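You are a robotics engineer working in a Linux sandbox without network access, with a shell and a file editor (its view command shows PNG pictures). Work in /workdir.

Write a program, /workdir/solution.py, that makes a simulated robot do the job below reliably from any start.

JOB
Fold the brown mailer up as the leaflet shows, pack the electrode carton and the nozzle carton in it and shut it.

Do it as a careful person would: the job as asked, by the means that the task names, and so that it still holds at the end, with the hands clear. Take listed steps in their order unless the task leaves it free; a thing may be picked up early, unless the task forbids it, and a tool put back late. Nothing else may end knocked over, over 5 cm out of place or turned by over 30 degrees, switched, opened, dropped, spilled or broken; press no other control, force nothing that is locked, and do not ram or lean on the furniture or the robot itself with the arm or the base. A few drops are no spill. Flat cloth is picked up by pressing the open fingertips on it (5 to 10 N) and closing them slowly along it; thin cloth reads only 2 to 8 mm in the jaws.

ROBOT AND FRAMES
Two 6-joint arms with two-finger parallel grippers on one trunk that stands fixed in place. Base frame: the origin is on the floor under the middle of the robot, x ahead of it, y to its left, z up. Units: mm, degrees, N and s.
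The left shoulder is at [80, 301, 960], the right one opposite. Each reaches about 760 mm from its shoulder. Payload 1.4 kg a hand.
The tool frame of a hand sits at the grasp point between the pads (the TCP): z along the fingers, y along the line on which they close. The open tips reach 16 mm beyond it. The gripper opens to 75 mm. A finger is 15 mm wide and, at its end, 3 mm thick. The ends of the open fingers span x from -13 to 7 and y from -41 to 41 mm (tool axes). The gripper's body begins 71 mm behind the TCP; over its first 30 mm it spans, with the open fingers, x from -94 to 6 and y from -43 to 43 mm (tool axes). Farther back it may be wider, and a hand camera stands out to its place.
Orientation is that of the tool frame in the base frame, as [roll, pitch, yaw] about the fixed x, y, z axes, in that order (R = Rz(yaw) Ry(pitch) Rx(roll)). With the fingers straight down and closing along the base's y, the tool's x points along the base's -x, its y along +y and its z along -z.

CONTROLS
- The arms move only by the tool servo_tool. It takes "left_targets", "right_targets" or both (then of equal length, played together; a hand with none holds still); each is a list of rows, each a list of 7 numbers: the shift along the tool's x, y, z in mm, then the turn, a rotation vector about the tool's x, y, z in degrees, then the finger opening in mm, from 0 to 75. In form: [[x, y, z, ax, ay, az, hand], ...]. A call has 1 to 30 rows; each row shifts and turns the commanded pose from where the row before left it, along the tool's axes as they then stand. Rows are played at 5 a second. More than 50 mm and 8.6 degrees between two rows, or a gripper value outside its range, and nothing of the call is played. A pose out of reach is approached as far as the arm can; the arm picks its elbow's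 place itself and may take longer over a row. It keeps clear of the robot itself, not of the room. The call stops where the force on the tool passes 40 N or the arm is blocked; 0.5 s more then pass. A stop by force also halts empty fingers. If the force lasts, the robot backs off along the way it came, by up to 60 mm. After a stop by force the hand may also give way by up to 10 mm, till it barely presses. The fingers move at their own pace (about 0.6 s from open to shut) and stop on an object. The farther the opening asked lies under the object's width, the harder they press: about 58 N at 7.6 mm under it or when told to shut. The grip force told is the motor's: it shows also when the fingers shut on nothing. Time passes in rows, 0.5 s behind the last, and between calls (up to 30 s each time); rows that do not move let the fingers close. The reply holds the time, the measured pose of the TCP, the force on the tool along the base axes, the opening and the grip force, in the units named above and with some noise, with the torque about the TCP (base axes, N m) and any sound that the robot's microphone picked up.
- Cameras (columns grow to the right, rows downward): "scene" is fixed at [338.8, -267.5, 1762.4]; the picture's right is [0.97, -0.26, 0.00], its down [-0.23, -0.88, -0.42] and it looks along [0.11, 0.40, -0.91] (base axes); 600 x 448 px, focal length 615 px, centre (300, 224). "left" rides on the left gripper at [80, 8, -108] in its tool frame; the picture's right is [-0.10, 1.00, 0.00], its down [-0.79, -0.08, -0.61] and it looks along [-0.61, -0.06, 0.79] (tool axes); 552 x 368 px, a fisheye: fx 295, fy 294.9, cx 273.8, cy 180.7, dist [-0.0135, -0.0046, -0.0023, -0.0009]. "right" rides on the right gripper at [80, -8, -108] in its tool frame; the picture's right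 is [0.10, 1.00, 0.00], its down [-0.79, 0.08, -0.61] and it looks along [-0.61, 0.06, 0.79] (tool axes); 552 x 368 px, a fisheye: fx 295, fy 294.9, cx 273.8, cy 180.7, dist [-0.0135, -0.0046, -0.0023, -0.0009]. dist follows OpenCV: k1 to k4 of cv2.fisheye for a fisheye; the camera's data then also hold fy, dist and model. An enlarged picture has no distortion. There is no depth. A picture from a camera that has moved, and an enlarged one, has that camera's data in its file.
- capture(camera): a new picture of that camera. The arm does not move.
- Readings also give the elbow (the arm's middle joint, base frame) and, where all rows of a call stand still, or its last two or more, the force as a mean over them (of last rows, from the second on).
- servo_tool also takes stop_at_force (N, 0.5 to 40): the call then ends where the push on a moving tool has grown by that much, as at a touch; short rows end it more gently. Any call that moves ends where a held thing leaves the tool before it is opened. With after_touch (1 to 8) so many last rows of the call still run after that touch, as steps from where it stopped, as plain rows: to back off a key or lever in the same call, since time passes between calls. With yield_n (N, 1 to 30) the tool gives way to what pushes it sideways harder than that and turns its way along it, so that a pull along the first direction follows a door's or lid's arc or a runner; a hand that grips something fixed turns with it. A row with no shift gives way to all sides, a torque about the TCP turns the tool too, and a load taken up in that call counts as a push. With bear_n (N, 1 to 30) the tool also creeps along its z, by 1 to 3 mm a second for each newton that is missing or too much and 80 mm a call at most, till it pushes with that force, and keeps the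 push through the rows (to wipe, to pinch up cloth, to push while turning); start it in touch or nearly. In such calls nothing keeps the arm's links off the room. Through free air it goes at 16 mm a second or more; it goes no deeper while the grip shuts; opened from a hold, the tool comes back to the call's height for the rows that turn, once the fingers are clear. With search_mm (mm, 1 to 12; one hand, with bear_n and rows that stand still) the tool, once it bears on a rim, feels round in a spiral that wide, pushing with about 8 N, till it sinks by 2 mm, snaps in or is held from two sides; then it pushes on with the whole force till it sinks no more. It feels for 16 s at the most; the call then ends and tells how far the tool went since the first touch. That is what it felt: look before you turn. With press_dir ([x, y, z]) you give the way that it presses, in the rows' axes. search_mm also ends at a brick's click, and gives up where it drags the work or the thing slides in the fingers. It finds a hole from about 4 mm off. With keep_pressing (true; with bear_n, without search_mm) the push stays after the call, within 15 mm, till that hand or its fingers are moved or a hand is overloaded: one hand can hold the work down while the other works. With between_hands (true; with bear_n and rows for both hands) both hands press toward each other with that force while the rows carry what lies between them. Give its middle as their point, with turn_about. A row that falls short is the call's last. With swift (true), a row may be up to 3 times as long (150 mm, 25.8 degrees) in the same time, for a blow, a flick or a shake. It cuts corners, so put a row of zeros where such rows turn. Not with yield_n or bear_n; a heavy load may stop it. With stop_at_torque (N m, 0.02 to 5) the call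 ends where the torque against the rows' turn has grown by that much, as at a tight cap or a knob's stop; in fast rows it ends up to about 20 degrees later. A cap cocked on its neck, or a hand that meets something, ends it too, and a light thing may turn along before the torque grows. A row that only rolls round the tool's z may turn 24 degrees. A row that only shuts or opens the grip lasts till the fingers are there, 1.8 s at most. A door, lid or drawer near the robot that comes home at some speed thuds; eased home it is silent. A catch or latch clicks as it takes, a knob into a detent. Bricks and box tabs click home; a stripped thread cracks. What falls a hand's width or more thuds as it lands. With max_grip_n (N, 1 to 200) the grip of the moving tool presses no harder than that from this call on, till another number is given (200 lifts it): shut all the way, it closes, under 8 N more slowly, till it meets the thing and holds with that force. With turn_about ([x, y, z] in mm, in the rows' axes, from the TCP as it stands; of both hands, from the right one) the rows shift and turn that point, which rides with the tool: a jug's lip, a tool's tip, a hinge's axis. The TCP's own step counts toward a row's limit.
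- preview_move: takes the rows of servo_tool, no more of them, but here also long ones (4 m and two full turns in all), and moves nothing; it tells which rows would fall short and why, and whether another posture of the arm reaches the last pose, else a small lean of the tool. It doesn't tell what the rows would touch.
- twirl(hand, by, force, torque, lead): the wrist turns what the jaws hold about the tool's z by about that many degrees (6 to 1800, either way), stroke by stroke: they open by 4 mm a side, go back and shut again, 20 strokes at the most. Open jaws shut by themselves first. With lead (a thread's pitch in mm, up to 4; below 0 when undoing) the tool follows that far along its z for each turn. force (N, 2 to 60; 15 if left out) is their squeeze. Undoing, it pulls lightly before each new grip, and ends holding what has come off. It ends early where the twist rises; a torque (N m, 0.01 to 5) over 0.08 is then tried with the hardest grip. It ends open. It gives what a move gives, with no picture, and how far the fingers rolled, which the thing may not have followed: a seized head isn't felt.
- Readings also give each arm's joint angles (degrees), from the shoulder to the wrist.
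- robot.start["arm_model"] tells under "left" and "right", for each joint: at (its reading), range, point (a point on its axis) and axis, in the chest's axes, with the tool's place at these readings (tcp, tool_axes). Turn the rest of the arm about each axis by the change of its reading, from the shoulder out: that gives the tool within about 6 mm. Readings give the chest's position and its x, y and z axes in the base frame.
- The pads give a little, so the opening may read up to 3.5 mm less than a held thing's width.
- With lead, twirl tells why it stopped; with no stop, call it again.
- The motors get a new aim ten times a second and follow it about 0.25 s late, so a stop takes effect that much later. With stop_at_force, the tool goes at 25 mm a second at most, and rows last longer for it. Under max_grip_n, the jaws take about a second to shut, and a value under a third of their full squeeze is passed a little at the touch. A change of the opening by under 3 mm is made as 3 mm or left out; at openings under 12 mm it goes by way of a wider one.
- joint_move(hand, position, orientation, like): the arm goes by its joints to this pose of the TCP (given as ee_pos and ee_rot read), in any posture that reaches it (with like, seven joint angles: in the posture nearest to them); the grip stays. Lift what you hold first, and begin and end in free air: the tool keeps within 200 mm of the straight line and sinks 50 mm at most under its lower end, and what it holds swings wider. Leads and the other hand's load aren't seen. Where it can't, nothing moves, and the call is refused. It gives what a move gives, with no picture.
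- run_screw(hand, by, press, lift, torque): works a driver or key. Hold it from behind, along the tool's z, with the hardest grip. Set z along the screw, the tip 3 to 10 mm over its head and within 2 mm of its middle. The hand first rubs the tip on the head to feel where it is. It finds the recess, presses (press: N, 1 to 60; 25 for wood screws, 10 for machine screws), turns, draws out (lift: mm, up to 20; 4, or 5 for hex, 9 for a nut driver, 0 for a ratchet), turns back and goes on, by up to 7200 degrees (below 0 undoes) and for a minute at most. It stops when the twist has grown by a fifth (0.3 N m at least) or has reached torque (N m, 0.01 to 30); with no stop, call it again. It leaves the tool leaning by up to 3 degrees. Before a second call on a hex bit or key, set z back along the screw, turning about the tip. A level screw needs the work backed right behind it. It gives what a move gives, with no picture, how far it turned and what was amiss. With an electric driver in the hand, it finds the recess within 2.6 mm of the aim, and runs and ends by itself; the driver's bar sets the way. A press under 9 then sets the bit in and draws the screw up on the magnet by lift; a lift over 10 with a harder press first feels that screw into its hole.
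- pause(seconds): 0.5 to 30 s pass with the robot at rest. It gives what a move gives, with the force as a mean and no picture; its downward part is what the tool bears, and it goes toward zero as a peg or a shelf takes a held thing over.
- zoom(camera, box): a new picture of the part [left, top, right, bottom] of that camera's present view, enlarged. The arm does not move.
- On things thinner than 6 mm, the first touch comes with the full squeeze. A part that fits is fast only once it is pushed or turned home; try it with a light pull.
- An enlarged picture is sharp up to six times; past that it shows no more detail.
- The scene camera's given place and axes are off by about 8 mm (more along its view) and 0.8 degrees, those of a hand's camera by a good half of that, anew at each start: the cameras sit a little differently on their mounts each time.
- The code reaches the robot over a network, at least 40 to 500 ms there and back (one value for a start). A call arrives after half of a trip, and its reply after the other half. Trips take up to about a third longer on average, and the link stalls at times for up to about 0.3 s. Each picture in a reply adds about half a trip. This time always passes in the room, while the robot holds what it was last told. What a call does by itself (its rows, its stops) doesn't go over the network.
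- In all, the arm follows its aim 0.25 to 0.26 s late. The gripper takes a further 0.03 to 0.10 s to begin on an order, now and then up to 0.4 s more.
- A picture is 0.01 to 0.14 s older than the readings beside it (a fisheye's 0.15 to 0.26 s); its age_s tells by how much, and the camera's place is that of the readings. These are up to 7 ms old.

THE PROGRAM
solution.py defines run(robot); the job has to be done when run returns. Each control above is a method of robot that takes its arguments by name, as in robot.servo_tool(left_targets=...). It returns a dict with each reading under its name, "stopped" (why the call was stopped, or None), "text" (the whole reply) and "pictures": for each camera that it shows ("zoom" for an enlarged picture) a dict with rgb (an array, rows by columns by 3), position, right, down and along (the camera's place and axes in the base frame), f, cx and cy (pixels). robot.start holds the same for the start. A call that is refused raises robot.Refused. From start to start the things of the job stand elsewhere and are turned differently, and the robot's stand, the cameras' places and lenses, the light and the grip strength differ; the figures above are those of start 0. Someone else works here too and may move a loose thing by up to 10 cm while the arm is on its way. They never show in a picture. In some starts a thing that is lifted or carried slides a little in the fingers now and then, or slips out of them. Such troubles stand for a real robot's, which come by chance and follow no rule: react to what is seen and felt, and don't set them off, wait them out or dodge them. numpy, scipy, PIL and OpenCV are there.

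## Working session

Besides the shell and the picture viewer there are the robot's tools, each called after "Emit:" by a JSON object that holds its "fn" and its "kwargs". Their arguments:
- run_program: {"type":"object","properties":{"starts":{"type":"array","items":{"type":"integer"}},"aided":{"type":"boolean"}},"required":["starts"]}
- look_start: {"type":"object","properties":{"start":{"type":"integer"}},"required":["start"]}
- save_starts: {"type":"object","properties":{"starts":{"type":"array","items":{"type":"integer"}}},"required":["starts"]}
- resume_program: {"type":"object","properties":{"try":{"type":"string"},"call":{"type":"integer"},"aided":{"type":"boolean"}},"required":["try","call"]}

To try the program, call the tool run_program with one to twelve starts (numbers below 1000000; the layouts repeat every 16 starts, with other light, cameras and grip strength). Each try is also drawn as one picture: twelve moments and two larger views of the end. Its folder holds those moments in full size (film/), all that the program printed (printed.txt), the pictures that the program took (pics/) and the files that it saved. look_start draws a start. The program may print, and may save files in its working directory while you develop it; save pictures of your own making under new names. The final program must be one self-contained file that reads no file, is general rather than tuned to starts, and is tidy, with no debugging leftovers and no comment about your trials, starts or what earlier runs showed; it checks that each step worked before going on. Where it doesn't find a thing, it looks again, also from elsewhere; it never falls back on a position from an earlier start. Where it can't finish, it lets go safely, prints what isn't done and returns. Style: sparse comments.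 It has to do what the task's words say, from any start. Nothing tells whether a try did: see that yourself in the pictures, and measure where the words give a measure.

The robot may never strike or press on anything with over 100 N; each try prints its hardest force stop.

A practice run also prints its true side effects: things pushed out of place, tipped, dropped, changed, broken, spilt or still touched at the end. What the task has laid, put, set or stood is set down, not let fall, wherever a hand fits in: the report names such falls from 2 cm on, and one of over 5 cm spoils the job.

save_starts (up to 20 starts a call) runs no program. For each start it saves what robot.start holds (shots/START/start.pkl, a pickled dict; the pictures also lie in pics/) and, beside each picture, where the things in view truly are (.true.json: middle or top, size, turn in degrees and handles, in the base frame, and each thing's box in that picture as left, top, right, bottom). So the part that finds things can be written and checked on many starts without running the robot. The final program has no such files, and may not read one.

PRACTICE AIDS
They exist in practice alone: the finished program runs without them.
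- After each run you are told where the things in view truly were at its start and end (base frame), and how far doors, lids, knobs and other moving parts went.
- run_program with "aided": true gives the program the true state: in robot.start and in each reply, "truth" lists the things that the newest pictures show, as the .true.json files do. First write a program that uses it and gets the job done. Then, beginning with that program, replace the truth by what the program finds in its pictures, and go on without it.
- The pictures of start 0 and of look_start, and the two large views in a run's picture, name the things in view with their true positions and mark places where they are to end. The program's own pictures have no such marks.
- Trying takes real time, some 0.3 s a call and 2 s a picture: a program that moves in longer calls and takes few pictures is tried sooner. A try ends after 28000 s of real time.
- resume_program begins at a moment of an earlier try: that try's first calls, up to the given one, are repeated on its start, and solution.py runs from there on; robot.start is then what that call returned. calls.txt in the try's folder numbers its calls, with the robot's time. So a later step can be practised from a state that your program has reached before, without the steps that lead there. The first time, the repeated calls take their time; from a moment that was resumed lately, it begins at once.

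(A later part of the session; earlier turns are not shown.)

View /workdir/v/both.png

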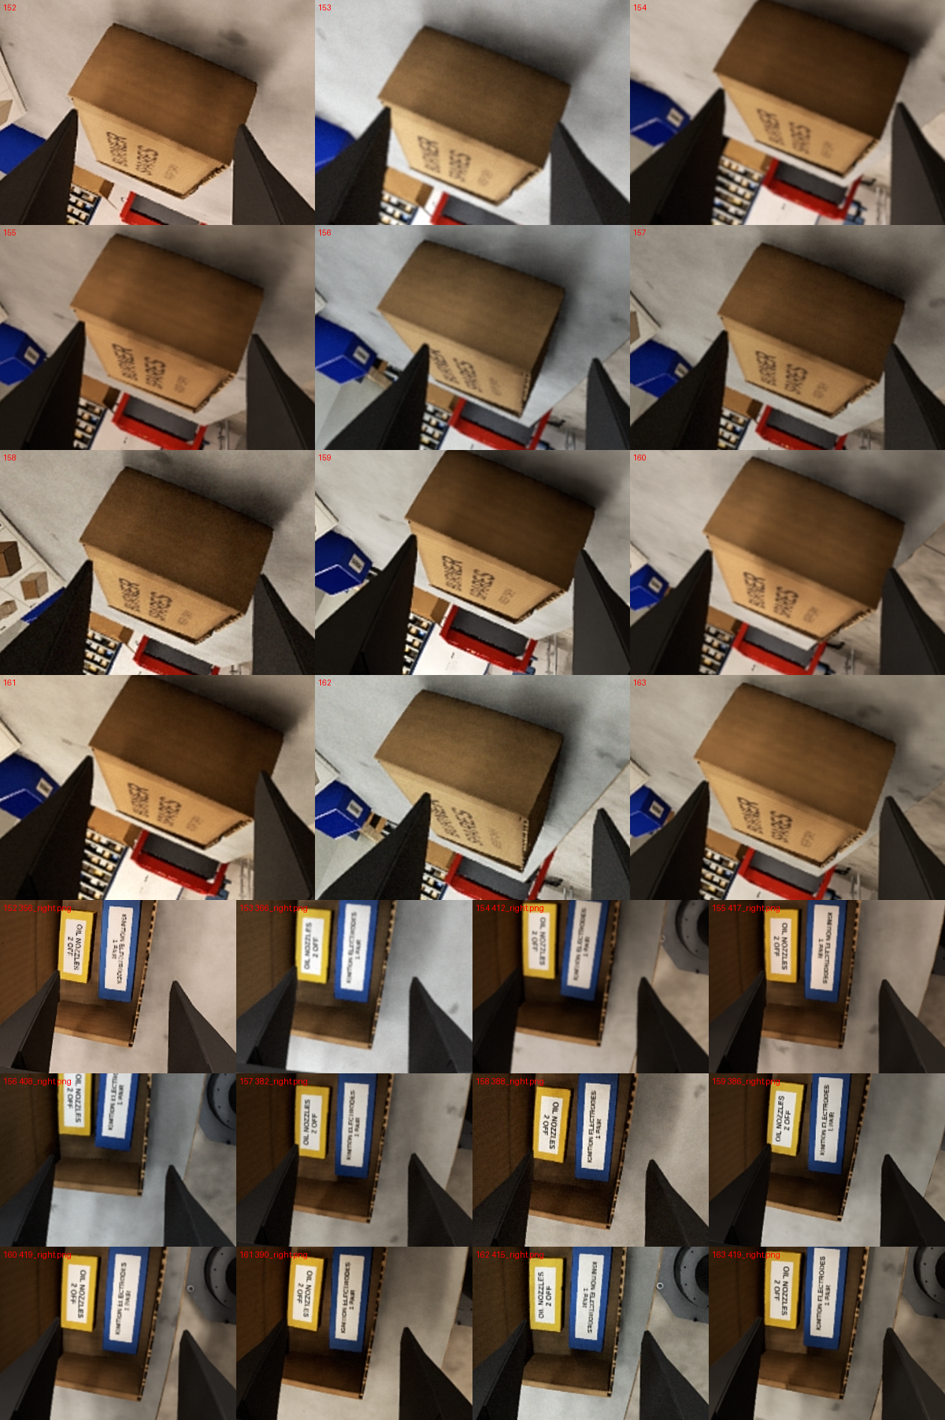

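```bash
cd /workdir && cmp solution.py sol_102.py && echo same && python3 -c "import ast;ast.parse(open('solution.py').read());print('parses')" && wc -l solution.py && grep -nE "open\(|pickle|truth|np\.load|imread|imwrite|savez|\.save\(" solution.py | head
```

```text
same
parses
1988 solution.py
```

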